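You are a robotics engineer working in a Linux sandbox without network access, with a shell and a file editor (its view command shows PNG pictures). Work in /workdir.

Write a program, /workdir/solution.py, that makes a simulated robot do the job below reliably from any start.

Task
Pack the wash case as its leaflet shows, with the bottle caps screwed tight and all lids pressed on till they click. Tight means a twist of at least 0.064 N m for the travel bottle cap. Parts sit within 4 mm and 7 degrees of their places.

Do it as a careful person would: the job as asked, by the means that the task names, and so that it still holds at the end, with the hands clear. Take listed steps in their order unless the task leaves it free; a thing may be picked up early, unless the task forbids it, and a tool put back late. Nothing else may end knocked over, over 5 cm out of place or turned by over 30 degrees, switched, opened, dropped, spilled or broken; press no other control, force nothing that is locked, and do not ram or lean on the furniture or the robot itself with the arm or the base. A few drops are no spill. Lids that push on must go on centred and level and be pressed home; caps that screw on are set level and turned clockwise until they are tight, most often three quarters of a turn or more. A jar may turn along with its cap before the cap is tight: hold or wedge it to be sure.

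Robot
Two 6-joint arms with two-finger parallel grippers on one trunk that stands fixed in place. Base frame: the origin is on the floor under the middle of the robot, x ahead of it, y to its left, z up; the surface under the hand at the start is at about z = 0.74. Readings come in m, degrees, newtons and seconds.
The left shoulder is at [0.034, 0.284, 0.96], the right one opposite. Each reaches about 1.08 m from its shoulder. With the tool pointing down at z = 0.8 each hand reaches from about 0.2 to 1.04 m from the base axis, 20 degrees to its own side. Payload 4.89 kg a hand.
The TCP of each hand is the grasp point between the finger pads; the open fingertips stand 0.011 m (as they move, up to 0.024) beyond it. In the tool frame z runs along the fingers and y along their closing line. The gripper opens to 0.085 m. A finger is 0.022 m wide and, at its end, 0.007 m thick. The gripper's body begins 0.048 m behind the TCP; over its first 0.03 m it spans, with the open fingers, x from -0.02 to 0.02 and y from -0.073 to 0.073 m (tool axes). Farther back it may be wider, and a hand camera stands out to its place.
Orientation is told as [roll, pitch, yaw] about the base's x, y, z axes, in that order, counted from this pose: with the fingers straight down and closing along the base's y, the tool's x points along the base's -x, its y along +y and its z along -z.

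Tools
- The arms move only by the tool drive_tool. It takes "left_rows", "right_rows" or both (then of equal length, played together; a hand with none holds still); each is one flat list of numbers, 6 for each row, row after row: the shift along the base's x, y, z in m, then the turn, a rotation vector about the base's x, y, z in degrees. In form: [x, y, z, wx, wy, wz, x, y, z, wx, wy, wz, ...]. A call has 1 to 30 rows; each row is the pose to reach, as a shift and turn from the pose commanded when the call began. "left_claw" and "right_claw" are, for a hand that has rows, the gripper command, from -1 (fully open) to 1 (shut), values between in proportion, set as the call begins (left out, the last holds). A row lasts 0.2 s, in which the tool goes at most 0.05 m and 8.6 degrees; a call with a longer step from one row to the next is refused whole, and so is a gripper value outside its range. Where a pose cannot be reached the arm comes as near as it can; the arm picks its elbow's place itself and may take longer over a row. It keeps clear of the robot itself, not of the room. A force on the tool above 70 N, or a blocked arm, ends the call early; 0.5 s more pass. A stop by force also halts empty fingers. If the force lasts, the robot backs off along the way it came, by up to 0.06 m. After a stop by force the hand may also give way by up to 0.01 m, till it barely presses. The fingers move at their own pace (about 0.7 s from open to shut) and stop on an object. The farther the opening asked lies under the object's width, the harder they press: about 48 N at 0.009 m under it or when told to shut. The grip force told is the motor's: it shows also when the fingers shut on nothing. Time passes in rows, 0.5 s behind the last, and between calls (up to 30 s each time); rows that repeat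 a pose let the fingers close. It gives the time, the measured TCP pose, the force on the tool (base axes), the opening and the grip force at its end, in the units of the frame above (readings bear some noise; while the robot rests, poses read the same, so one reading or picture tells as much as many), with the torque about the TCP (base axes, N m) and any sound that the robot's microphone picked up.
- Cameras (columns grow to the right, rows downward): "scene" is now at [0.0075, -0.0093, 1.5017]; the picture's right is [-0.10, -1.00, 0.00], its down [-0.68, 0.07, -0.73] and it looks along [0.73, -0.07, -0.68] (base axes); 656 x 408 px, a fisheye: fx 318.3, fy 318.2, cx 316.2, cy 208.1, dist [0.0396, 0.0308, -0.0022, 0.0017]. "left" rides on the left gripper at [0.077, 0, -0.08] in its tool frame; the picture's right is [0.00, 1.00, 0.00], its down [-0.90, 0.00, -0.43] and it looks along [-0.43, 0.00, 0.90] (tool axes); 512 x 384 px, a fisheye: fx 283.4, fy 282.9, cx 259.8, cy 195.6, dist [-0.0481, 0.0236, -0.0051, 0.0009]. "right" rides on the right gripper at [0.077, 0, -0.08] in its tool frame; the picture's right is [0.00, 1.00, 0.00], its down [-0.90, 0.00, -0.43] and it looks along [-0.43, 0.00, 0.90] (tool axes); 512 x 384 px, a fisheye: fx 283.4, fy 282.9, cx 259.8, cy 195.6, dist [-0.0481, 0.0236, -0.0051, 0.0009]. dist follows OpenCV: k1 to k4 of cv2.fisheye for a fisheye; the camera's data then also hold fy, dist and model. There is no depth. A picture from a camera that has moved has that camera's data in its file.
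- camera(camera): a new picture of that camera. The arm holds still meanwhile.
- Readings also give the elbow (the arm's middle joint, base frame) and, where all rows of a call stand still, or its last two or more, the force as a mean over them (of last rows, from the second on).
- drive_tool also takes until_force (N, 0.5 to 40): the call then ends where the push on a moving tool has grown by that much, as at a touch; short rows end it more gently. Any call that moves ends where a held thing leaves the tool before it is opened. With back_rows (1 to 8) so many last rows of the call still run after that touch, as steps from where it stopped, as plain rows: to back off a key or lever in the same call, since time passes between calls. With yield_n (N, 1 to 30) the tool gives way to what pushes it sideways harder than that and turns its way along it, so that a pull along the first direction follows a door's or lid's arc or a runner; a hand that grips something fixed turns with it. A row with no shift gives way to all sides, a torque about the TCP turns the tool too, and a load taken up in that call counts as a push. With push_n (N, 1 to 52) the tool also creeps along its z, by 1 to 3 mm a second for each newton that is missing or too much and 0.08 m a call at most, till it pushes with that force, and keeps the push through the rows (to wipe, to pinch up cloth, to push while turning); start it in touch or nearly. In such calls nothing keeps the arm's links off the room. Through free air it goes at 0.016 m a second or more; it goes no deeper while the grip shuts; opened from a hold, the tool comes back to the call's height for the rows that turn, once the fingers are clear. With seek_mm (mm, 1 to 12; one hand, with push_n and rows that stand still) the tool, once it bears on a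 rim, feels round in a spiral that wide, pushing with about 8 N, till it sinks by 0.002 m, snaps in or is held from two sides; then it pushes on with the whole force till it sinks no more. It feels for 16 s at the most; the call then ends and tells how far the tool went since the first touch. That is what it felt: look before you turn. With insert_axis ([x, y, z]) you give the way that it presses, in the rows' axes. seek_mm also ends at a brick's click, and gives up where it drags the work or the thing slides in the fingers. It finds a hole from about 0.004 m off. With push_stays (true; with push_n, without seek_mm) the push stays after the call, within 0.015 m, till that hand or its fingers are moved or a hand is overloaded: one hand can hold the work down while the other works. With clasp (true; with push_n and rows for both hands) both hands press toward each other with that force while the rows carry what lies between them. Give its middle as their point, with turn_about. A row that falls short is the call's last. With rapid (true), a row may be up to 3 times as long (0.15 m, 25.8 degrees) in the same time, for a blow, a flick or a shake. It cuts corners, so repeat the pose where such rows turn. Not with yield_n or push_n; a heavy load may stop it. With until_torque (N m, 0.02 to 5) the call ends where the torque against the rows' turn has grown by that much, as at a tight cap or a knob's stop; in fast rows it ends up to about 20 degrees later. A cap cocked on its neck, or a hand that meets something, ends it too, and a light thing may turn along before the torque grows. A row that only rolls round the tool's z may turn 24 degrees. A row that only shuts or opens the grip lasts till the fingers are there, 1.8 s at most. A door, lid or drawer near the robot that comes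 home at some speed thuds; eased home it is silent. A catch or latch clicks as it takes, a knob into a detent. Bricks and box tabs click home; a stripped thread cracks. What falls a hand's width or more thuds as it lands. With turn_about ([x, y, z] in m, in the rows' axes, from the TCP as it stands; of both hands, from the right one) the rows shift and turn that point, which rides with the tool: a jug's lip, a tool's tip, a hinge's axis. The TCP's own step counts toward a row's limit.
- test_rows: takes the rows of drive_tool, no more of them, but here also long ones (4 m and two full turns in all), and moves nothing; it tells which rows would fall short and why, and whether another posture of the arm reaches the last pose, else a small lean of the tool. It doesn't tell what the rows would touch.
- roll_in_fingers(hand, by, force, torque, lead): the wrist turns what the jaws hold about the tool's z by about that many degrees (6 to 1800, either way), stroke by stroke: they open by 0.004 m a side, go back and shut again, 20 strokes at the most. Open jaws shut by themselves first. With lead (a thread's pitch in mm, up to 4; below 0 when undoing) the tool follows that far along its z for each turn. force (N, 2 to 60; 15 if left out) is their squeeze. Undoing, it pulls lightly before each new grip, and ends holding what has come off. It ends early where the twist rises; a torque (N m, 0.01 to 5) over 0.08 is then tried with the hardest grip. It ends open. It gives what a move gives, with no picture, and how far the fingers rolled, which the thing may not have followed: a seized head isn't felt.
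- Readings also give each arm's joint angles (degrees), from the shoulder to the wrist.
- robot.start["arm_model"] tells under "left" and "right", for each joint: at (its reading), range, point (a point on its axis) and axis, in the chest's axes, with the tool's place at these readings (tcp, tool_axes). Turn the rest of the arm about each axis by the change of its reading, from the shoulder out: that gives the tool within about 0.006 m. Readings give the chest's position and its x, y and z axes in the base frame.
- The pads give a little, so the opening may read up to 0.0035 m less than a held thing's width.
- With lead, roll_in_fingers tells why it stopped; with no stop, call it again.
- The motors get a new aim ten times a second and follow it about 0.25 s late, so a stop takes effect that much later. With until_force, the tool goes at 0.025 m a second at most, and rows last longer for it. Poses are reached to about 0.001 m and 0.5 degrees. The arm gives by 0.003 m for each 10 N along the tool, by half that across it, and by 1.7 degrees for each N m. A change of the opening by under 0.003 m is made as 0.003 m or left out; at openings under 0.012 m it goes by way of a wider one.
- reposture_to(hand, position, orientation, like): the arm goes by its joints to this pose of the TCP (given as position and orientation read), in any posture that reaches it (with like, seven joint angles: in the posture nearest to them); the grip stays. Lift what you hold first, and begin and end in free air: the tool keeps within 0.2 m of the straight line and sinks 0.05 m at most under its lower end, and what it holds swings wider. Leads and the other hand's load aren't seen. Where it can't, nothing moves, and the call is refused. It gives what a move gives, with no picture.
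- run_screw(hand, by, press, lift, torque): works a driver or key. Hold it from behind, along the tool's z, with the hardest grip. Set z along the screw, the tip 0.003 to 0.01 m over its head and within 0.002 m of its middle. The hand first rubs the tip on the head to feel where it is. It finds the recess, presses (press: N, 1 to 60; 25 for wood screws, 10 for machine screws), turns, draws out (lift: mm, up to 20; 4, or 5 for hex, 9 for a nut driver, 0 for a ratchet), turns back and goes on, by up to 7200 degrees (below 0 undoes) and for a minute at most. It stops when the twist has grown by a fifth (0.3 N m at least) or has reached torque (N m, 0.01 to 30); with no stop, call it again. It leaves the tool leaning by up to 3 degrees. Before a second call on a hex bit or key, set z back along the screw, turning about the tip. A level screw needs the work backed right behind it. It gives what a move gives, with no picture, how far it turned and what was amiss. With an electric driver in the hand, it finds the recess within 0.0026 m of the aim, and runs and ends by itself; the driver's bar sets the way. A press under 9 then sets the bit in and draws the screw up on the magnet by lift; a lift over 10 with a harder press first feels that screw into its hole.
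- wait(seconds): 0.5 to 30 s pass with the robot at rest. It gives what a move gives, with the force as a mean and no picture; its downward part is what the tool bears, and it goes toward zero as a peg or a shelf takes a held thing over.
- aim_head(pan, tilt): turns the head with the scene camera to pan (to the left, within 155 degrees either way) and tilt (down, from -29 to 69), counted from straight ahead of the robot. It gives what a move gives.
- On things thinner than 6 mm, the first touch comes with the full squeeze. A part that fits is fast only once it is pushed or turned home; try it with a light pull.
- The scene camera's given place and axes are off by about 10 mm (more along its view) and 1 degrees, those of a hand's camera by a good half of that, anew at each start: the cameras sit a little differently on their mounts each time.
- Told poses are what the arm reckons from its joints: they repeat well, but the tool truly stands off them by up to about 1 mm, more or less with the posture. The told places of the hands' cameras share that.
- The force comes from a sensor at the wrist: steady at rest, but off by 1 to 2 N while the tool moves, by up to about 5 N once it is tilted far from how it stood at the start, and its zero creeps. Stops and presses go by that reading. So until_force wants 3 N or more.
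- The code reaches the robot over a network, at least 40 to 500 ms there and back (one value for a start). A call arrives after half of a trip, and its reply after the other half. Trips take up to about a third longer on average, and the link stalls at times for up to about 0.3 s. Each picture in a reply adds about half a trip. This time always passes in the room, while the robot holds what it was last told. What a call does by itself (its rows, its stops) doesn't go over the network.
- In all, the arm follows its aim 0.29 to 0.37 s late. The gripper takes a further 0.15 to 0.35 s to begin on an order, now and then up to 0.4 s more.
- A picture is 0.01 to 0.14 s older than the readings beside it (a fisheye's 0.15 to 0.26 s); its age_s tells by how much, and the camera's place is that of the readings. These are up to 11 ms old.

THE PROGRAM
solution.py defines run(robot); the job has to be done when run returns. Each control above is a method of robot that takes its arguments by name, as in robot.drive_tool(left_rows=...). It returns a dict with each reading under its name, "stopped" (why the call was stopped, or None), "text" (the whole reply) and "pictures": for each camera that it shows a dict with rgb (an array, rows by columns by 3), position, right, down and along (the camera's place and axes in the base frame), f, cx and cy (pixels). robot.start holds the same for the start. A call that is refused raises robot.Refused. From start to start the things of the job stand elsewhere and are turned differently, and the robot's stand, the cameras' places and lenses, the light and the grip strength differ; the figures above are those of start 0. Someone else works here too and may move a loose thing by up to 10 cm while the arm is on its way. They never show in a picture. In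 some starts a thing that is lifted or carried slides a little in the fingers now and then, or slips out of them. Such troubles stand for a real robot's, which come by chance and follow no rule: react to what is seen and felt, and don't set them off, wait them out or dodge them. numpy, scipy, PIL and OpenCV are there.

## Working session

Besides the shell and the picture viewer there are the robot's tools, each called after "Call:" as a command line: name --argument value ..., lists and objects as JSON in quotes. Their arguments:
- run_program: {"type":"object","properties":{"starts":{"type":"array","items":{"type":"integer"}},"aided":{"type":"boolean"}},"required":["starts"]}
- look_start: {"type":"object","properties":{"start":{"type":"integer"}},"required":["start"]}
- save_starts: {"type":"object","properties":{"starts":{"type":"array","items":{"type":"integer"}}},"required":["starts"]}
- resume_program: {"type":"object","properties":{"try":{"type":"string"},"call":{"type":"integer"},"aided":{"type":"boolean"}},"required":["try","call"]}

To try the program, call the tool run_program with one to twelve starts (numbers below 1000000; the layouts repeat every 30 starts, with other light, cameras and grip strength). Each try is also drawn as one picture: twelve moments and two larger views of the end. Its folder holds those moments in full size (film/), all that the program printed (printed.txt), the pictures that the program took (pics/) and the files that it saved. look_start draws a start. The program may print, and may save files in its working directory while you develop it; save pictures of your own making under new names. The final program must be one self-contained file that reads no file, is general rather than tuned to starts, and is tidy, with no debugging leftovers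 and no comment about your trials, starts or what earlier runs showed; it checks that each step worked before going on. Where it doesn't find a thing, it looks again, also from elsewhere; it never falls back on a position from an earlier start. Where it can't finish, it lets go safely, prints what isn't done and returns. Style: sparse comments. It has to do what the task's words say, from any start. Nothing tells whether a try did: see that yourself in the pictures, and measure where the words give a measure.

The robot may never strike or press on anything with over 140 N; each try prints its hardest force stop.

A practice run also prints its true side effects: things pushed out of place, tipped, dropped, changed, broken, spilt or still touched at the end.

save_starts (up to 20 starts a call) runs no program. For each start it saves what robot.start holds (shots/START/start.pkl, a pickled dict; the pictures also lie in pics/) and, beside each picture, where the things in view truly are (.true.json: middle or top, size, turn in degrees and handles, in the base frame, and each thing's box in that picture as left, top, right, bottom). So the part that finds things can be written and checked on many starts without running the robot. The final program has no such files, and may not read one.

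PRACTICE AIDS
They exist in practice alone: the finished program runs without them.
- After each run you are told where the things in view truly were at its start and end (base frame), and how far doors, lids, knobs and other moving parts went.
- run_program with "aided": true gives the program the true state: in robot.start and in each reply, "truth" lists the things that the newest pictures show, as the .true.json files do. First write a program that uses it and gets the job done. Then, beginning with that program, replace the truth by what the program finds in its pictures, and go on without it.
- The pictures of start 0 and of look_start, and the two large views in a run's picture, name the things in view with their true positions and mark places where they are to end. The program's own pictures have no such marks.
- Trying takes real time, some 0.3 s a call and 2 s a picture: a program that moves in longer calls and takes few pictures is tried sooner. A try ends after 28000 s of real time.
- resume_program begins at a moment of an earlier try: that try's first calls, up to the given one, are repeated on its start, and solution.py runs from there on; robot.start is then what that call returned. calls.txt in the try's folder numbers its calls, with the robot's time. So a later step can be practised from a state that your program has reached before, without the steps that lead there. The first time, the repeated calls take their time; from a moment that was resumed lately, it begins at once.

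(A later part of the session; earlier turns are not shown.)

```bash
cd /workdir/dev; cat src/60_job*
```

```text
# ---------------------------------------------------------------- the job

# The twist at which a cap counts as tight, well above the 0.064 N m asked, and the push that holds its bottle.
TIGHT_TWIST, WEDGING_PUSH = 0.095, 20


class Job:
    def __init__(self, robot):
        self.robot, self.reading = robot, robot.start
        self.sounds = ""
        things = {"wash case": Thing("wash case", CASE)}
        for name, kind, host, seat in PACKING:
            things[name] = Thing(name, kind, things[host], seat)
        self.case, *self.parts = things.values()
        self.world = World(list(things.values()))
        self.hands = [Hand(self, "right"), Hand(self, "left")]

    def note(self, reading):
        self.reading = reading
        self.sounds += "".join(line for line in reading["text"].splitlines() if "heard" in line)

    # ------------------------------------------------------------ looking

    def view_of(self, hand, target, distance, turn=0, slant=0):
        """A picture of the target, in a list that is empty if the hand cannot get there."""
        pose = hand.viewpoint(target, distance, turn, slant)
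        if pose is None:
            return []
        hand.other.park()
        try:
            hand.travel(pose)
        except NoWay:
            return []
        return [hand.picture()]

    def survey(self):
        world, pictures = self.world, self.robot.start["pictures"]
        first = [View(pictures["scene"])] + [View(pictures[hand.name], hand) for hand in self.hands]
        for pan in (0, -45, 45, None):
            world.table = find_table(first)
            if world.table is not None:
                break
            if pan is None:
                raise Trouble("the table is not in sight")
            self.note(self.robot.aim_head(pan=pan, tilt=40))
            first.append(View(self.robot.camera(camera="scene")["pictures"]["scene"]))
        world.leaflet = find_leaflet(first, world.table)
        views = []
        for hand in self.hands:
            views += self.calibrate(hand, first)
            world.table = find_table(views + first[:len(views) < 8], world.table)
        world.leaflet = find_leaflet(views, world.table)
        world.search(views)

    def calibrate(self, hand, first):
        """Finds how the hand's camera sits on its mount, from pictures of the case; gives them."""
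        world, case = self.world, self.case
        spots = [(-0.1, 0.3), (0.08, 0.3)] if hand.side > 0 else [(0.03, -0.2), (-0.1, -0.33)]
        for attempt in range(4):
            hand.mount, hand.calibrated = hand.told_mount, False
            far = [view for x, y in spots for view in self.view_of(hand, (world.table @ upright(x, y))[:3, 3], 0.33)]
            guesses = world.candidates(CASE, far if attempt else first + far, 1) or [world.table]
            near = self.view_of(hand, guesses[0][:3, 3] + CASE.height * UP, 0.31)
            guesses = [guess @ turn for guess in world.candidates(CASE, near, 1) for turn in turns(CASE)] if near else []
            fits = [world.measure(case, near, np.array([15, 15, 6, 1, 1, 6]), guess, reach=10) for guess in guesses]
            if not any(found.sure for found in fits):
                continue
            pose = max(fits, key=lambda found: found.matched).pose
            pose = upright(*pose[:2, 3], TABLE, yaw_of(pose))
            for turn in (-100, 0, 100):
                near += self.view_of(hand, pose[:3, 3] + CASE.height * UP, 0.21, turn)
            for views, reach in ((near, 24), (near + far, 8)):
                masks = [world.fingers(view) for view in views]
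                pose = fit(CASE, pose, views, masks, ROUGHLY, reach=reach, calibrate=True).pose
                hand.calibrated = True
            checks = [world.measure(case, [view], FIXED, pose, reach=2) for view in near]
            if len(near) >= 3 and all(check.sure for check in checks):
                return far + near
        raise Trouble(f"the {hand.name} camera does not find the wash case")

    def hand_for(self, target):
        return max(self.hands, key=lambda hand: 9 * bool(hand.load) + hand.side * target[1] - 0.15 * hand.parked)

    def lookouts(self):
        return put(self.world.table, np.array([(-0.14, 0.33, 0), (0.1, 0.35, 0), (-0.14, 0, 0),
                                               (-0.14, -0.33, 0), (0.1, -0.33, 0)]))

    def find(self, *wanted):
        """Looks round for things that are missing: the wanted ones, and those not looked for yet."""
        for thing in wanted:
            thing.sought = False
        for _ in self.world.things:
            thing = next((thing for thing in self.world.missing() if not thing.sought), None)
            if thing is None:
                break
            if not thing.fallen:
                self.find_upright(thing)
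            if thing.local is None and thing is not self.case:
                thing.fallen = True
                self.find_fallen(thing)
            thing.sought = True
        for thing in wanted:
            if thing.pose is None:
                raise Trouble(f"the {thing.name} is not to be found")

    def find_upright(self, thing):
        spots = [(thing.last_seen, 0.3, 0)] * (thing.last_seen is not None)
        spots += [(target, distance, turn) for distance, turn in ((0.3, 0), (0.25, 110)) for target in self.lookouts()]
        for target, distance, turn in spots:
            for view in self.view_of(self.hand_for(target), target, distance, turn):
                self.world.observe(view)
            if thing.local is not None:
                return

    def find_fallen(self, part):
        """Looks from several sides for a part that may lie any way round, on the table or on other things."""
        def views_round(target, distance):
            hand = self.hand_for(target)
            return [view for turn, slant in ((-75, 27), (0, 27), (0, 0), (75, 27))
                    for view in self.view_of(hand, target, distance, turn, slant)]

        def points():
            if part.last_seen is not None:
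                yield part.last_seen
            for target in [part.last_seen] * (part.last_seen is not None) + list(self.lookouts()):
                yield from self.world.sightings(part.kind, views_round(target, 0.33))

        for point in points():
            views = views_round(point, 0.22)
            if self.world.landed_home(part, views) or self.world.recognise(part, views, point):
                self.world.observe(min(views, key=lambda view: view.pose[2, 2]))
                return

    def look(self, hand, *wanted, within=0.012):
        """Takes a picture and updates what it shows; a wanted thing must still be about where it was."""
        before = [put(thing.pose, thing.kind.points) for thing in wanted]
        view = hand.picture()
        if hand.load:
            self.follow_slide(hand, view)
        self.world.observe(view, wanted)
        for thing, points in zip(wanted, before):
            sight = unit(points - view.pose[:3, 3])
            if thing.pose is None or norm(np.cross(put(thing.pose, thing.kind.points) - points, sight)).max() > within:
                raise Moved(f"the {thing.name} has moved")
        return view

    def follow_slide(self, hand, view):
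        """Keeps track of how the held part sits in the fingers."""
        def share(local):
            return self.world.measure(part, [view], FIXED, hand.pose @ local, reach=2, lenient=True).share

        part = hand.load
        slid = part.imprint.follow(view, part.local)
        if slid is not None:
            part.local = max(part.local, slid, key=share)
        shape = view.cover([put(part.pose, solid.points) for solid in part.kind.seen]) > self.world.fingers(view)
        filled = view.where(part.kind.colour)[shape].sum() > 0.5 * shape.sum()
        if not part.fallen and not filled and share(part.local) < 0.3:
            part.fallen = True
            raise Moved(f"the {part.name} has shifted in the fingers")

    def refine(self, thing, view):
        """Measures a thing in its place more closely; tells how well it matched."""
        found = self.world.measure(thing, [view], SEATED, reach=4)
        if found.sure:
            thing.set(found.pose, thing.parent)
        return found

    # ------------------------------------------------------------ carrying

    def homes(self, part):
        return lifted(part.home @ turns(part.kind), (part.seat.loose + 1) * MM)

    def free_spots(self, part, around):
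        """Poses on the table, near a point, at which the part is clear of everything, whichever way it lies."""
        world = self.world
        size = max(part.kind.radius, part.kind.height / 2)
        grid = plan_grid(world.table, TABLE_SIZE, 0.025, TABLE).reshape(-1, 3)
        gap = np.minimum(world.room_gap(grid), world.edge_gap(grid) - 0.02)
        for thing in world.standing():
            shadow = put(thing.pose, thing.kind.skin[::3])[:, :2]
            gap = np.minimum(gap, norm(grid[:, None, :2] - shadow).min(1))
        cost, spots = norm(grid - around) - 2 * np.minimum(gap, 0.1) + np.where(gap > size + 0.025, 0, 9 - gap), []
        while len(spots) < 8 and (cost.min() < 8 or not spots):
            spots.append(grid[cost.argmin()])
            cost[norm(grid - spots[-1]) < 0.06] = np.inf
        return np.array([upright(*spot) @ turn for spot in spots for turn in YAWS[::3]])

    def pick(self, part, hand, grip):
        hold = grip.hold
        hand.other.park()
        low = part.pose @ grip.grasp
        above = highest(part.pose, part.kind.points) + 0.012 - lowest(low, np.vstack(gripper(wide(hold))))
        hand.travel(hand.raised(backed_off(low, above), wide(hold)), wide(hold))
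        for height in (above, 0):
            self.look(hand, part)
            low = part.pose @ grip.grasp
            if np.isinf(work_cost(hand, low[None], wide(hold), margin=LEEWAY)[0]):
                raise Moved(f"something stands in the way of the {part.name}")
            start = backed_off(low, above)
            hand.go(lifted(start, hand.aim[2, 3] - start[2, 3]))
            if not hand.go(backed_off(low, height), 0.005, rest=2, until_force=7):
                part.lose()
                raise Trouble(f"the fingers met something beside the {part.name}")
        pose = part.pose
        self.look(hand, part, within=0.005)
        part.set(pose, part.parent)
        part.last_seen, part.rest = part.middle, grip.rest
        hand.grip((hold.width - part.kind.squeeze) * MM, free=False)
        if not hand.holds(hold) or not self.take_over(hand, part, hold):
            hand.grip(wide(hold))
            part.lose()
            raise Trouble(f"the fingers did not take the {part.name} as meant")

    def take_over(self, hand, part, hold):
        """Measures how the part sits in the shut fingers; tells whether that is about as planned."""
        view = hand.picture()
        closing, across = hand.pose[:3, 1], unit(hand.pose[:3, 0] * (1, 1, 0))
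        held = put(part.pose, np.array([[0, 0, (hold.tips + 5) * MM]]))[0]
        part.set(shifted(part.pose, closing * dot(hand.pose[:3, 3] - held, closing)), part.parent)
        found = self.world.measure(part, [view], GRIPPED, reach=5)
        fits = [self.world.measure(part, [view], GRIPPED, shifted(part.pose, off * across), reach=5, lenient=True)
                for off in np.arange(-42, 43, 3) * MM]
        far = [other.matched for other in fits if norm(other.pose[:3, 3] - part.pose[:3, 3]) > 7 * MM]
        part.doubted = not part.doubted and max(far) > 1.2 * found.matched + 4
        if part.doubted:
            return False
        part.hold = hold
        part.set(found.pose if found.share > 0.4 else part.pose, hand)
        part.imprint = Imprint(part, view, self.world.fingers(view))
        return True

    def set_down(self, hand, spots):
        """Puts the held part on the best of the spots or, if the hand can reach none, on whatever is below."""
        part = hand.load
        goal, cost = best_placing(hand, part, wide(part.hold), part.local, spots @ part.rest, LEEWAY)
        if np.isinf(cost):
            goal, part.fallen = lifted(part.pose, TABLE - lowest(part.pose, part.kind.points)), True
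        hand.travel(lifted(goal @ inverse(part.local), part.kind.headroom * MM))
        self.look(hand)
        hand.go(lifted(goal @ inverse(part.local), -0.006), 0.0015, free=False, until_force=5)
        part.fallen |= abs(part.pose[2, 3] - goal[2, 3]) > 5 * MM
        part.set(goal)
        hand.grip(wide(part.hold), free=False)
        hand.rise(rest=2)
        if part.fallen:
            part.lose()
        else:
            self.look(hand)

    def place(self, hand):
        """Sets the held part into its place; where it lands on a rim, tries beside, or with a corner first."""
        part = hand.load
        seat, centring = part.seat, Centring(part)
        if self.case.pose is None:
            self.find(self.case)
        goal, cost = best_placing(hand, part, ajar(part.hold), part.local, self.homes(part), LEEWAY)
        if np.isinf(cost):
            raise Trouble(f"the {part.name} cannot be put in as it is held")
        turn = upright(yaw=yaw_of(inverse(part.home) @ goal))

        def tool_at(offset):
            return part.home @ turn @ offset @ inverse(part.local)

        def crowding(offsets):
            return self.world.crowding(hand, tool_at(offsets), hand.opening, margin=LEEWAY).sum()

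        straight = lifted(np.tile(np.eye(4), (3, 1, 1)), np.array([seat.rim + 2.5, seat.rim - 3.5, seat.loose - 3.5]) * MM)
        hand.travel(tool_at(lifted(straight[0], (part.kind.headroom - 2) * MM)))
        corners = sorted((way for way in corner_ways(part) if np.isfinite(crowding(way[:-1]))), key=crowding)
        for attempt in range(12):
            self.refine(part.host, self.look(hand, self.case))
            if corners and attempt % 3:
                corners.append(corners.pop(0))
                self.lower(hand, tool_at(corners[-1]))
            else:
                felt = self.lower(hand, shifted(tool_at(straight), centring.best))
                centring.blocked(felt, part.home[2, 3] + seat.rim * MM - hand.pose[2, 3],
                                 part.pose[:3, 3] - hand.pose[:3, 3])
            if part.pose[2, 3] < part.home[2, 3] + (seat.loose + 2.2) * MM:
                part.set(part.set_in @ turn, part.host)
                hand.grip(ajar(part.hold), free=False)
                return
            if part.pose[2, 3] > part.home[2, 3] + (seat.rim + 6) * MM:
                break
            hand.go(lifted(hand.aim, 0.016), 0.005, rest=1)
        raise Trouble(f"the {part.name} does not go in")

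    def lower(self, hand, way):
        """Takes the held part past a rim and, if nothing bears it there, on down; gives what it felt at the rim."""
        entry, *passing, bottom = way
        hand.go(lifted(entry, max(hand.aim[2, 3] - entry[2, 3], 6 * MM)))
        if not hand.go(lifted(entry, 1.5 * MM), 0.005, rest=2, until_force=6):
            return np.zeros(6)
        hand.go(entry, rest=1)
        free = hand.wrench
        for pose in passing:
            hand.go(pose, 0.0015, rest=3, free=False)
        felt = hand.wrench - free
        if felt[2] < 3.5:
            hand.go(bottom, 0.0015, rest=1, free=False, until_force=5)
        return felt

    def fetch(self, part):
        """Takes a part in the hand and grip with which it can be put into its place."""
        plan = None if part.fallen else plan_transfer(self.hands, part, self.homes(part), ajar)
        if plan is None:
            self.stage(part)
        hand, grip = plan
        # In the hand the part will hide its place, so that is measured first, from where the hand will be.
        goal, _ = best_placing(hand, part, ajar(grip.hold), inverse(grip.grasp), self.homes(part))
        hand.other.park()
        hand.travel(hand.raised(goal @ grip.grasp, wide(grip.hold)), wide(grip.hold))
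        self.refine(part.host, self.look(hand, self.case, part))
        self.pick(part, hand, grip)

    def bring(self, part):
        if part.fallen and part.parent in self.hands:
            self.set_down(part.parent, self.free_spots(part, part.last_seen))
            raise Moved(f"the {part.name} is to be gripped anew")
        if part.parent not in self.hands:
            self.fetch(part)
        hand = part.parent
        try:
            self.place(hand)
        except Trouble as trouble:
            if hand.load and not isinstance(trouble, Moved):
                self.set_down(hand, self.free_spots(part, part.last_seen))
            raise
        hand.rise(rest=2)
        if not (self.refine(part, self.look(hand, self.case)).sure
                or any(self.refine(part, view).sure for view in self.view_of(hand, part.middle, 0.2, 40))):
            part.lose()
            raise Trouble(f"the {part.name} is not in its place")

    def stage(self, part):
        """Puts a part where both hands reach it well, and a fallen one nearer to upright, to be taken from there."""
        spots = self.free_spots(part, (self.world.table @ upright(-0.18, -0.1 if part.middle[1] < 0 else 0.15))[:3, 3])
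        plan = plan_transfer(self.hands, part, spots, wide)
        if plan is None:
            part.lose()
            raise Trouble(f"the {part.name} cannot be gripped where it is")
        self.pick(part, *plan)
        self.set_down(plan[0], spots)
        raise Moved(f"the {part.name} is to be gripped anew")

    # ------------------------------------------------------------ fastening

    def screw(self, cap):
        """Turns the cap stroke by stroke, pressing down to wedge the bottle, till the twist stops it twice."""
        plan = plan_stroke(self.hands, cap)
        if plan is None:
            raise Trouble(f"no hand can turn the {cap.name}")
        hand, grip, span = plan
        hold = CAP.holds[0]
        hand.other.park()
        hand.travel(hand.raised(cap.pose @ grip, wide(hold)), wide(hold))
        if not (self.refine(cap, self.look(hand, self.case)).sure
                and hand.go(cap.pose @ grip, 0.005, rest=2, until_force=7)):
            cap.lose()
            raise Trouble(f"the {cap.name} does not sit level on its neck")

        def turning(by):
            held = inverse(cap.pose) @ hand.aim
            return [cap.pose @ upright(yaw=-angle) @ held for angle in np.linspace(0, by, int(abs(by) / 8) + 2)[1:]]

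        turned = stops = 0
        while turned < 1100:
            hand.grip(0.0, free=False)
            if not hand.holds(hold):
                hand.grip(wide(hold))
                cap.lose()
                raise Trouble(f"the fingers missed the {cap.name}")
            first, angle = hand.pose, 0
            while angle < span - 15 and stops < 2:
                hand.push(WEDGING_PUSH)
                stops += not hand.push(WEDGING_PUSH, turning(span - angle), until_torque=TIGHT_TWIST)
                angle = (10 - yaw_of(hand.pose @ inverse(first))) % 360 - 10
            turned += angle
            hand.push(1)
            cap.set(lifted(cap.pose, hand.pose[2, 3] - first[2, 3]), cap.parent)
            hand.grip(ajar(hold) + 4 * MM)
            if stops == 2:
                if cap.pose[2, 3] > cap.home[2, 3] + 2.2 * MM:
                    cap.lose()
                    raise Trouble(f"the {cap.name} binds before it is down")
                cap.set(cap.home, cap.parent)
                return
            hand.drive(turning(-angle))
            hand.go(cap.pose @ grip, rest=2)
        raise Trouble(f"the {cap.name} does not get tight")

    def press(self, lid):
        """Presses the lid's middle with the shut fingers, harder each time, till it clicks."""
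        plan = plan_press(self.hands, lid)
        if plan is None:
            raise Trouble(f"no hand can press the {lid.name}")
        hand, touch = plan
        hand.other.park()
        hand.travel(hand.raised(lid.pose @ touch, 0.0), 0.0)
        self.look(hand, self.case)
        if hand.go(lifted(lid.pose @ touch, 0.006), 0.005, until_force=6):
            hand.go(lifted(lid.pose @ touch, -0.006), 0.0015, free=False, until_force=5)
        height = hand.pose[2, 3] - (lid.pose @ touch)[2, 3]
        for force in (20, 32, 43, 52, 52):
            if "snap" not in self.sounds and height < 3.5 * MM:
                hand.push(force)
                height = hand.pose[2, 3] - (lid.pose @ touch)[2, 3]
        hand.go(lifted(hand.aim, 0.035), 0.01)
        if "snap" not in self.sounds or height > 2.5 * MM:
            print(f"the {lid.name} does not click home; taking it off again")
            lid.set(lifted(lid.pose, max(height, 0)), lid.host)
            self.stage(lid)
        lid.set(lifted(lid.pose, lid.home[2, 3] - lid.pose[2, 3]), lid.host)

    # ------------------------------------------------------------ the whole

    def pack(self, part):
        """Brings and fastens a part, starting over after any trouble that has not come up too often yet."""
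        troubles = []
        while not part.done:
            try:
                if part.parent not in self.hands:
                    self.find(self.case, part)
                if part.fallen or part.parent is not part.host:
                    self.sounds = ""
                    self.bring(part)
                if part.seat.fasten:
                    (self.screw if part.seat.fasten == "screw" else self.press)(part)
                part.done = True
            except (Trouble, self.robot.Refused) as trouble:
                troubles.append(str(trouble))
                if troubles.count(troubles[-1]) > 5 or len(troubles) > 20:
                    raise
                print(f"{trouble}; trying again")

    def finish(self):
        """Puts down whatever is still held, and takes the hands out of the way."""
        for hand in sorted(self.hands, key=lambda hand: hand.parked):
            try:
                if hand.load:
                    self.set_down(hand, self.free_spots(hand.load, hand.load.last_seen))
                elif hand.opening > 5 * MM and hand.read("grasp_force") > 6:
                    hand.grip(hand.opening + 8 * MM)
                hand.park()
            except (Trouble, self.robot.Refused) as trouble:
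                print(trouble)


def corner_ways(part):
    """For each corner of an oblong part, its poses against its place as it goes in with that corner first.

    The corner dips past the rim with room to spare and is drawn up against it; then the part is levelled.
    """
    seat, half = part.seat, part.kind.points[:, :2].max(0)
    spare = 1 if seat.fasten else -1
    steps = ((seat.rim + 2.5, 2.5, 4.5), (seat.rim - 2.5, 2.5, 4.5), (seat.rim - 2.5, -1.3, 4.5),
             (seat.rim - 3.5, -1.3, 0), (seat.loose - 3.5, -0.9, 0))
    for signs in np.array([(1, 1), (-1, -1), (1, -1), (-1, 1)] * part.kind.oblong):
        corner, tip = np.r_[signs * half, 0], np.degrees(np.cross(UP, np.r_[signs / (2 * half), 0]))
        yield np.array([frame(corner + MM * np.r_[signs * spare * out, height], MM * rise * tip) @ frame(-corner)
                        for height, out, rise in steps])


class Centring:
    """Where a part's place is likeliest to be, against where it was seen, given the tries that met a rim."""

    def __init__(self, part):
        steps = np.arange(-3, 3.1, 0.25) * MM
        self.offsets = np.stack(np.meshgrid(steps, steps, [0.0]), -1).reshape(-1, 3)
        self.belief = (1 + (norm(self.offsets) / (0.8 * MM)) ** 2) ** -2.0
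        self.covers = bool(part.seat.fasten)

    @property
    def best(self):
        return self.offsets[self.belief.argmax()]

    def blocked(self, wrench, rim_height, foot):
        force, torque = wrench[:3], wrench[3:]
        away = self.offsets - self.best
        self.belief *= 1 - 0.92 * np.exp(-(norm(away) / (0.75 * MM)) ** 4)
        if force[2] > 3:
            contact = (np.array([-torque[1], torque[0]]) + rim_height * force[:2]) / force[2] - foot[:2]
            towards = contact / max(norm(contact), 0.012) * (1 if self.covers else -1)
            self.belief *= 1 + 0.75 * unit(away[:, :2]) @ towards


def run(robot):
    job = Job(robot)
    try:
        job.survey()
        for part in job.parts:
            job.pack(part)
    except (Trouble, robot.Refused) as trouble:
        print(f"Stopped: {trouble}.")
    if job.world.leaflet is not None:
        job.finish()
    left = [part.name for part in job.parts if not part.done]
    print("Not done: " + ", ".join(left) + "." if left else "The wash case is packed and shut.")
```

```bash
cd /workdir/dev; cp -r src src_bak4; awk 'length>120 {print FILENAME": "FNR": "length}' src/*.py; cat ed.py; cat x_debug.py; cat ev.sh lg.sh; ls /workdir; ls /workdir/tries 2>/dev/null | tail -20
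```

```text
src/35_fit.py: 47: 124
src/45_world.py: 207: 124
src/45_world.py: 335: 123
src/60_job.py: 64: 121
src/60_job.py: 268: 123
def sub(p,*pairs):
    p='/workdir/dev/src/'+p if '/' not in p else p
    s=open(p).read()
    for a,b in pairs:
        assert s.count(a)==1,(p,a,s.count(a));s=s.replace(a,b)
    open(p,'w').write(s)
def between(p,a,b,new):
    p='/workdir/dev/src/'+p if '/' not in p else p
    s=open(p).read();assert s.count(a)==1,(a,s.count(a));i=s.index(a);j=s.index(b,i+1) if b else len(s)
    open(p,'w').write(s[:i]+new+s[j:])
# ================= debug wrappers (not part of the final program)
import os, pickle, time, traceback, copy, json
np.set_printoptions(precision=2, suppress=True, linewidth=220)
CFG = json.load(open('/workdir/dev/cfg.json')) if os.path.exists('/workdir/dev/cfg.json') else {}
LOG = open('log.txt', 'w')
class G: job = None; calls = 0; truth = {}; pics = 0; last_truth = None
def log(*a):
    t = G.job.reading['time_s'] if G.job else 0
    print(f'[{G.calls:4d} {t:6.1f}]', *a, file=LOG, flush=True)
_print = print
def print(*a, **k):
    if 'file' in k: return _print(*a, **k)
    log('PRINT', *a)
    if 'again' not in str(a): _print(f'[{G.calls}]', *a)
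class Spy:
    def __init__(s, r): s.r = r; s.start = r.start; s.Refused = r.Refused
    def __getattr__(s, name):
        f = getattr(s.r, name)
        def call(**k):
            try: out = f(**k)
            except s.Refused as e:
                G.calls += 1; log('REFUSED', name, e); raise
            G.calls += 1
            if name == 'camera':
                G.last_pic = out['pictures'][k['camera']]; G.last_truth = out.get('truth')
            elif name == 'drive_tool':
                h = 'left' if 'left_rows' in k else 'right'
                R = np.reshape(k[h + '_rows'], (-1, 6))
                o = {a: b for a, b in k.items() if 'rows' not in a and a != 'insert_axis'}
                heard = [l for l in out['text'].splitlines() if 'heard' in l or 'short' in l or 'slid' in l or 'left the' in l]
                log(f"  {h[0]} n{len(R)} d{R[-1][:3]*1e3} w{R[-1][3:]}", ' '.join(f'{a[-6:]}={b:.3g}' for a, b in o.items()),
                    '-> p', np.round(np.array(out[h + '_position']) * 1e3, 1), 'o', np.array(out[h + '_orientation']), 'F', np.array(out[h + '_contact_force']),
                    'T', np.round(out[h + '_ft_torque'], 3).tolist(), f"g{out[h+'_grip_width']*1e3:.1f}/{out[h+'_grasp_force']:.0f}", out['stopped'] or '', *heard)
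            return out
        return call
def tname(t):
    n = t.name
    if n.endswith("cap"): return 'travel bottle cap'
    if n.endswith("pot's lid"): return 'cream pot lid'
    return {'soap': 'guest soap', 'soap dish': 'travel soap dish'}.get(n, n)
def terr(t):
    if t.pose is None or not G.last_truth: return None
    c = put(t.pose, UP[None] * t.kind.height / 2)[0]
    T = [u for u in G.last_truth if u['name'] == tname(t) and 'centre' in u]
    if not T: return None
    u = min(T, key=lambda u: norm(np.array(u['centre']) - c))
    e = (c - u['centre']) * 1e3
    if norm(e) > 60 and t.kind.colour == 'white': return None
    return np.r_[e, (yaw_of(t.pose) - u.get('yaw', 0) + 90) % 180 - 90] if t.kind.oblong else e
def state(job):
    idx = lambda p: None if p is None else ('hand', job.hands.index(p)) if isinstance(p, Hand) else ('thing', job.world.things.index(p))
    return dict(things=[dict({k: v for k, v in vars(t).items() if k not in ('kind', 'host', 'seat', 'parent', 'hold', 'imprint')}, imprint=t.imprint and vars(t.imprint) if isinstance(t.parent, Hand) else None, parent=idx(t.parent),
                             hold=None if t.hold is None else t.kind.holds.index(t.hold)) for t in job.world.things],
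                hands=[{k: v for k, v in vars(h).items() if k != 'job'} for h in job.hands],
                world={k: v for k, v in vars(job.world).items() if k not in ('things', 'case')}, sounds=job.sounds,
                reading={k: v for k, v in job.reading.items() if k not in ('pictures', 'arm_model')})
def restore(job, s):
    s = copy.deepcopy(s)
    for t, d in zip(job.world.things, s['things']):
        p = d.pop('parent'); h = d.pop('hold'); im = d.pop('imprint', None); vars(t).update(d)
        if im: t.imprint = Imprint.__new__(Imprint); vars(t.imprint).update(im)
        t.parent = None if p is None else (job.hands if p[0] == 'hand' else job.world.things)[p[1]]
        t.hold = None if h is None else t.kind.holds[h]
    for h, d in zip(job.hands, s['hands']): vars(h).update(d)
    vars(job.world).update(s['world']); job.sounds = s['sounds']; job.reading = s['reading']
def wrap_method(cls, name, before=None, after=None):
    f = getattr(cls, name)
    def g(self, *a, **k):
        if before: before(self, *a, **k)
        r = f(self, *a, **k)
        if after: after(self, r, *a, **k)
        return r
    setattr(cls, name, g)
def keep_picture(hand, view):
    pic = dict(G.last_pic); pic['rgb'] = np.asarray(pic['rgb'], np.uint8)
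    os.makedirs('v', exist_ok=True)
    pickle.dump(dict(pic=pic, hand=hand.name, state=state(hand.job), truth=G.last_truth), open(f'v/{G.calls:04d}.pkl', 'wb'))
    log('picture', hand.name)
wrap_method(Hand, 'picture', after=keep_picture)
def after_observe(w, r, view, wanted=()):
    s = []
    for t in w.things:
        e = terr(t)
        if t.local is None: s.append(f'{t.name}:LOST')
        elif e is not None and (norm(e[:3]) > 2.5 or isinstance(t.parent, Hand) or t.kind is CASE): s.append(f'{t.name}:{e}')
    log('   errs', ' '.join(s))
wrap_method(World, 'observe', after=after_observe)
def after_measure(w, r, thing, views, give, guess=None, **k):
    if guess is None and k.get('reach') != 14 and (thing.parent is not None or not r.sure or thing.kind is CASE):
        d = inverse(thing.pose) @ r.pose
        if r.shown: log(f'   fit {thing.name} give{give[0]} {r.matched}/{r.shown}={r.share:.2f} move', (r.pose[:3, 3] - thing.pose[:3, 3]) * 1e3, turn_between(thing.pose, r.pose))
wrap_method(World, 'measure', after=after_measure)
for _n in ('pick', 'place', 'screw', 'press', 'set_down', 'stage', 'find', 'calibrate', 'finish', 'find_fallen'):
    if hasattr(Job, _n):
        def _b(self, *a, _n=_n, **k):
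            log('==', _n, *[getattr(x, 'name', '') or (f'{x.hold} lean {180 - lean_of(x.grasp):.0f} rest {lean_of(x.rest):.0f} cost {x.cost:.1f}' if isinstance(x, Grip) else '') for x in a])
        wrap_method(Job, _n, before=_b)
def after_lower(job, r, hand, way):
    p = hand.load
    log(f'   LOWER {p.name} {"corner" if len(way) > 3 else "straight"} felt', r[:3], 'height', round((p.pose[2, 3] - p.home[2, 3]) * 1e3 - p.seat.loose, 1))
wrap_method(Job, 'lower', after=after_lower)
def after_follow(im, r, view, local):
    if r is not None: log('   SLID?', (r[:3, 3] - local[:3, 3]) * 1e3, turn_between(local, r))
wrap_method(Imprint, 'follow', after=after_follow)
def after_recognise(w, r, part, views, point):
    T = [u for u in G.last_truth or [] if u['name'] == tname(part)]
    u = min(T, key=lambda u: norm(np.array(u['centre']) - point)) if T else {}
    log('   RECOGNISE', part.name, r, point, 'views', len(views), '' if not r else f'lean {lean_of(part.pose):.0f} err {terr(part)} parent {part.parent is not None}', 'truth', u.get('centre'), u.get('tilt'))
wrap_method(World, 'recognise', after=after_recognise)
wrap_method(World, 'landed_home', after=lambda w, r, part, views: r and log('   RECOGNISE', part.name, 'HOME', terr(part)))
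def before_pack(job, part):
    log('######## pack', part.name, 'cpu', round(time.process_time()))
    pickle.dump(state(job), open(f'state{G.calls}.pkl', 'wb'))
    if CFG.get('until') == part.name: raise Trouble('debug stop')
wrap_method(Job, 'pack', before=before_pack)
_init = Job.__init__
def init(self, robot):
    if CFG.get('resume'): robot.start = dict(robot.start, pictures={k: dict(position=[0,0,0],right=[1,0,0],down=[0,1,0],along=[0,0,1]) for k in ('left','right')})
    _init(self, robot); G.job = self
Job.__init__ = init
if CFG.get('resume'):
    def survey(job):
        restore(job, pickle.load(open(CFG['resume'], 'rb')))
        G.calls = int(CFG['resume'].split('state')[-1][:-4])
    Job.survey = survey
    _pack = Job.pack
    Job.pack = lambda job, part: None if part.done else _pack(job, part)
G.rel = {}
def cap_rel(truth, name):
    b = [u for u in truth if u['name'] == name]; caps = [u for u in truth if u['name'] == 'travel bottle cap']
    if not b or not caps: return None
    c = min(caps, key=lambda u: norm(np.array(u['centre'][:2]) - b[0]['centre'][:2]))
    return c['yaw'] - b[0]['yaw'] if norm(np.array(c['centre'][:2]) - b[0]['centre'][:2]) < 0.01 else None
def before_screw(job, cap):
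    if G.last_truth: G.rel[cap.host.name] = cap_rel(G.last_truth, cap.host.name)
wrap_method(Job, 'screw', before=before_screw)
def verdict(robot):
    truth = robot.camera(camera='scene').get('truth')
    if not truth: return ''
    pickle.dump(truth, open('end_truth.pkl', 'wb'))
    c = [u for u in truth if u['name'] == 'wash case']
    if not c: return 'case unseen'
    poses = {'wash case': upright(*c[0]['centre'][:2], TABLE, c[0]['yaw'])}; bad = []
    for t in G.job.parts:
        poses[t.name] = poses[t.host.name] @ frame(MM * np.array([t.seat.x, t.seat.y, t.seat.z]))
        want = put(poses[t.name], UP[None] * t.kind.height / 2)[0]
        T = [u for u in truth if u['name'] == tname(t)]
        if not T: bad.append(t.name + ':unseen'); continue
        e = min(((np.array(u['centre']) - want) * 1e3 for u in T), key=norm)
        if norm(e[:2]) > 2.8 or abs(e[2]) > 0.75: bad.append(f'{t.name}:{np.round(e, 1)}')
    caps = [None if r is None or cap_rel(truth, n) is None else int((r - cap_rel(truth, n)) % 360 + 360) for n, r in G.rel.items()]
    return f"VERDICT {'BAD ' + ' '.join(bad[:4]) if bad else 'ok'} caps {caps}"
_run = run
def run(robot):
    try: _run(Spy(robot))
    except Exception:
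        log(traceback.format_exc()); raise
    v = verdict(robot); log(v)
    _print('time', G.job.reading['time_s'], 'calls', G.calls, 'cpu', round(time.process_time()), v)
#!/bin/bash
# ev.sh RUN : events
for d in $(ls -d /workdir/runs/$1 /workdir/runs/$1_* 2>/dev/null); do echo "--- $(basename $d)"
grep 'DROP\|RECOG\|PRINT\|VERDICT\|Traceback\|Error\|SLID\|== pick.*rest [19]\|== pick.*lean [5-9][0-9]\|stopped.*70' $d/log.txt | grep -v 'gripped anew' | sed 's/^\[ *\([0-9]*\) *[0-9.]*\] */\1 /; s/  */ /g; s/Hold(width=\([0-9.]*\), tips=\([0-9.]*\)[^)]*)/\1,\2/; s/; trying again//; s/RECOGNISE [a-z'"'"' ]* \(True\|False\) \[[^]]*\] views/R \1/; s/truth \[[^]]*\]/t/; s/parent //; s/PRINT the //; s/== pick [a-z'"'"' ]* \(left\|right\)/pick \1/' | grep -v 'slipped out' | grep -v "R True 4 lean 0 .* False t 0$" | cut -c1-110 | awk '{printf "%s | ", $0} END {print ""}' | sed 's/| \([0-9]* DROP\)/\n\1/g'
done
#!/bin/bash
# lg.sh RUN FROM TO : compact log between call numbers
d=$(ls -d /workdir/runs/$1 /workdir/runs/$1* 2>/dev/null| head -1)
awk -v a=$2 -v b=$3 '{n=substr($0,2,4)+0; if(n>=a&&n<=b)print}' $d/log.txt | grep -v 'picture \|== find' | sed 's/stopped in row \([0-9]*\) ([a-z]* hand): \(.\{22\}\).*/STOP\1 \2/; s/push_n=/P/; s/t_claw=/c/; s/_force=/uf/; s/torque=/ut/; s/  */ /g; s/\[ /[/g; s/ \]/]/g; s/^\[\([0-9]*\) [0-9.]*\]/\1/' | grep -v "${4:-zzzz}" | cut -c1-200
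dev
lay.py
lay2.py
pics
runs
shots
solution.py
start0
```

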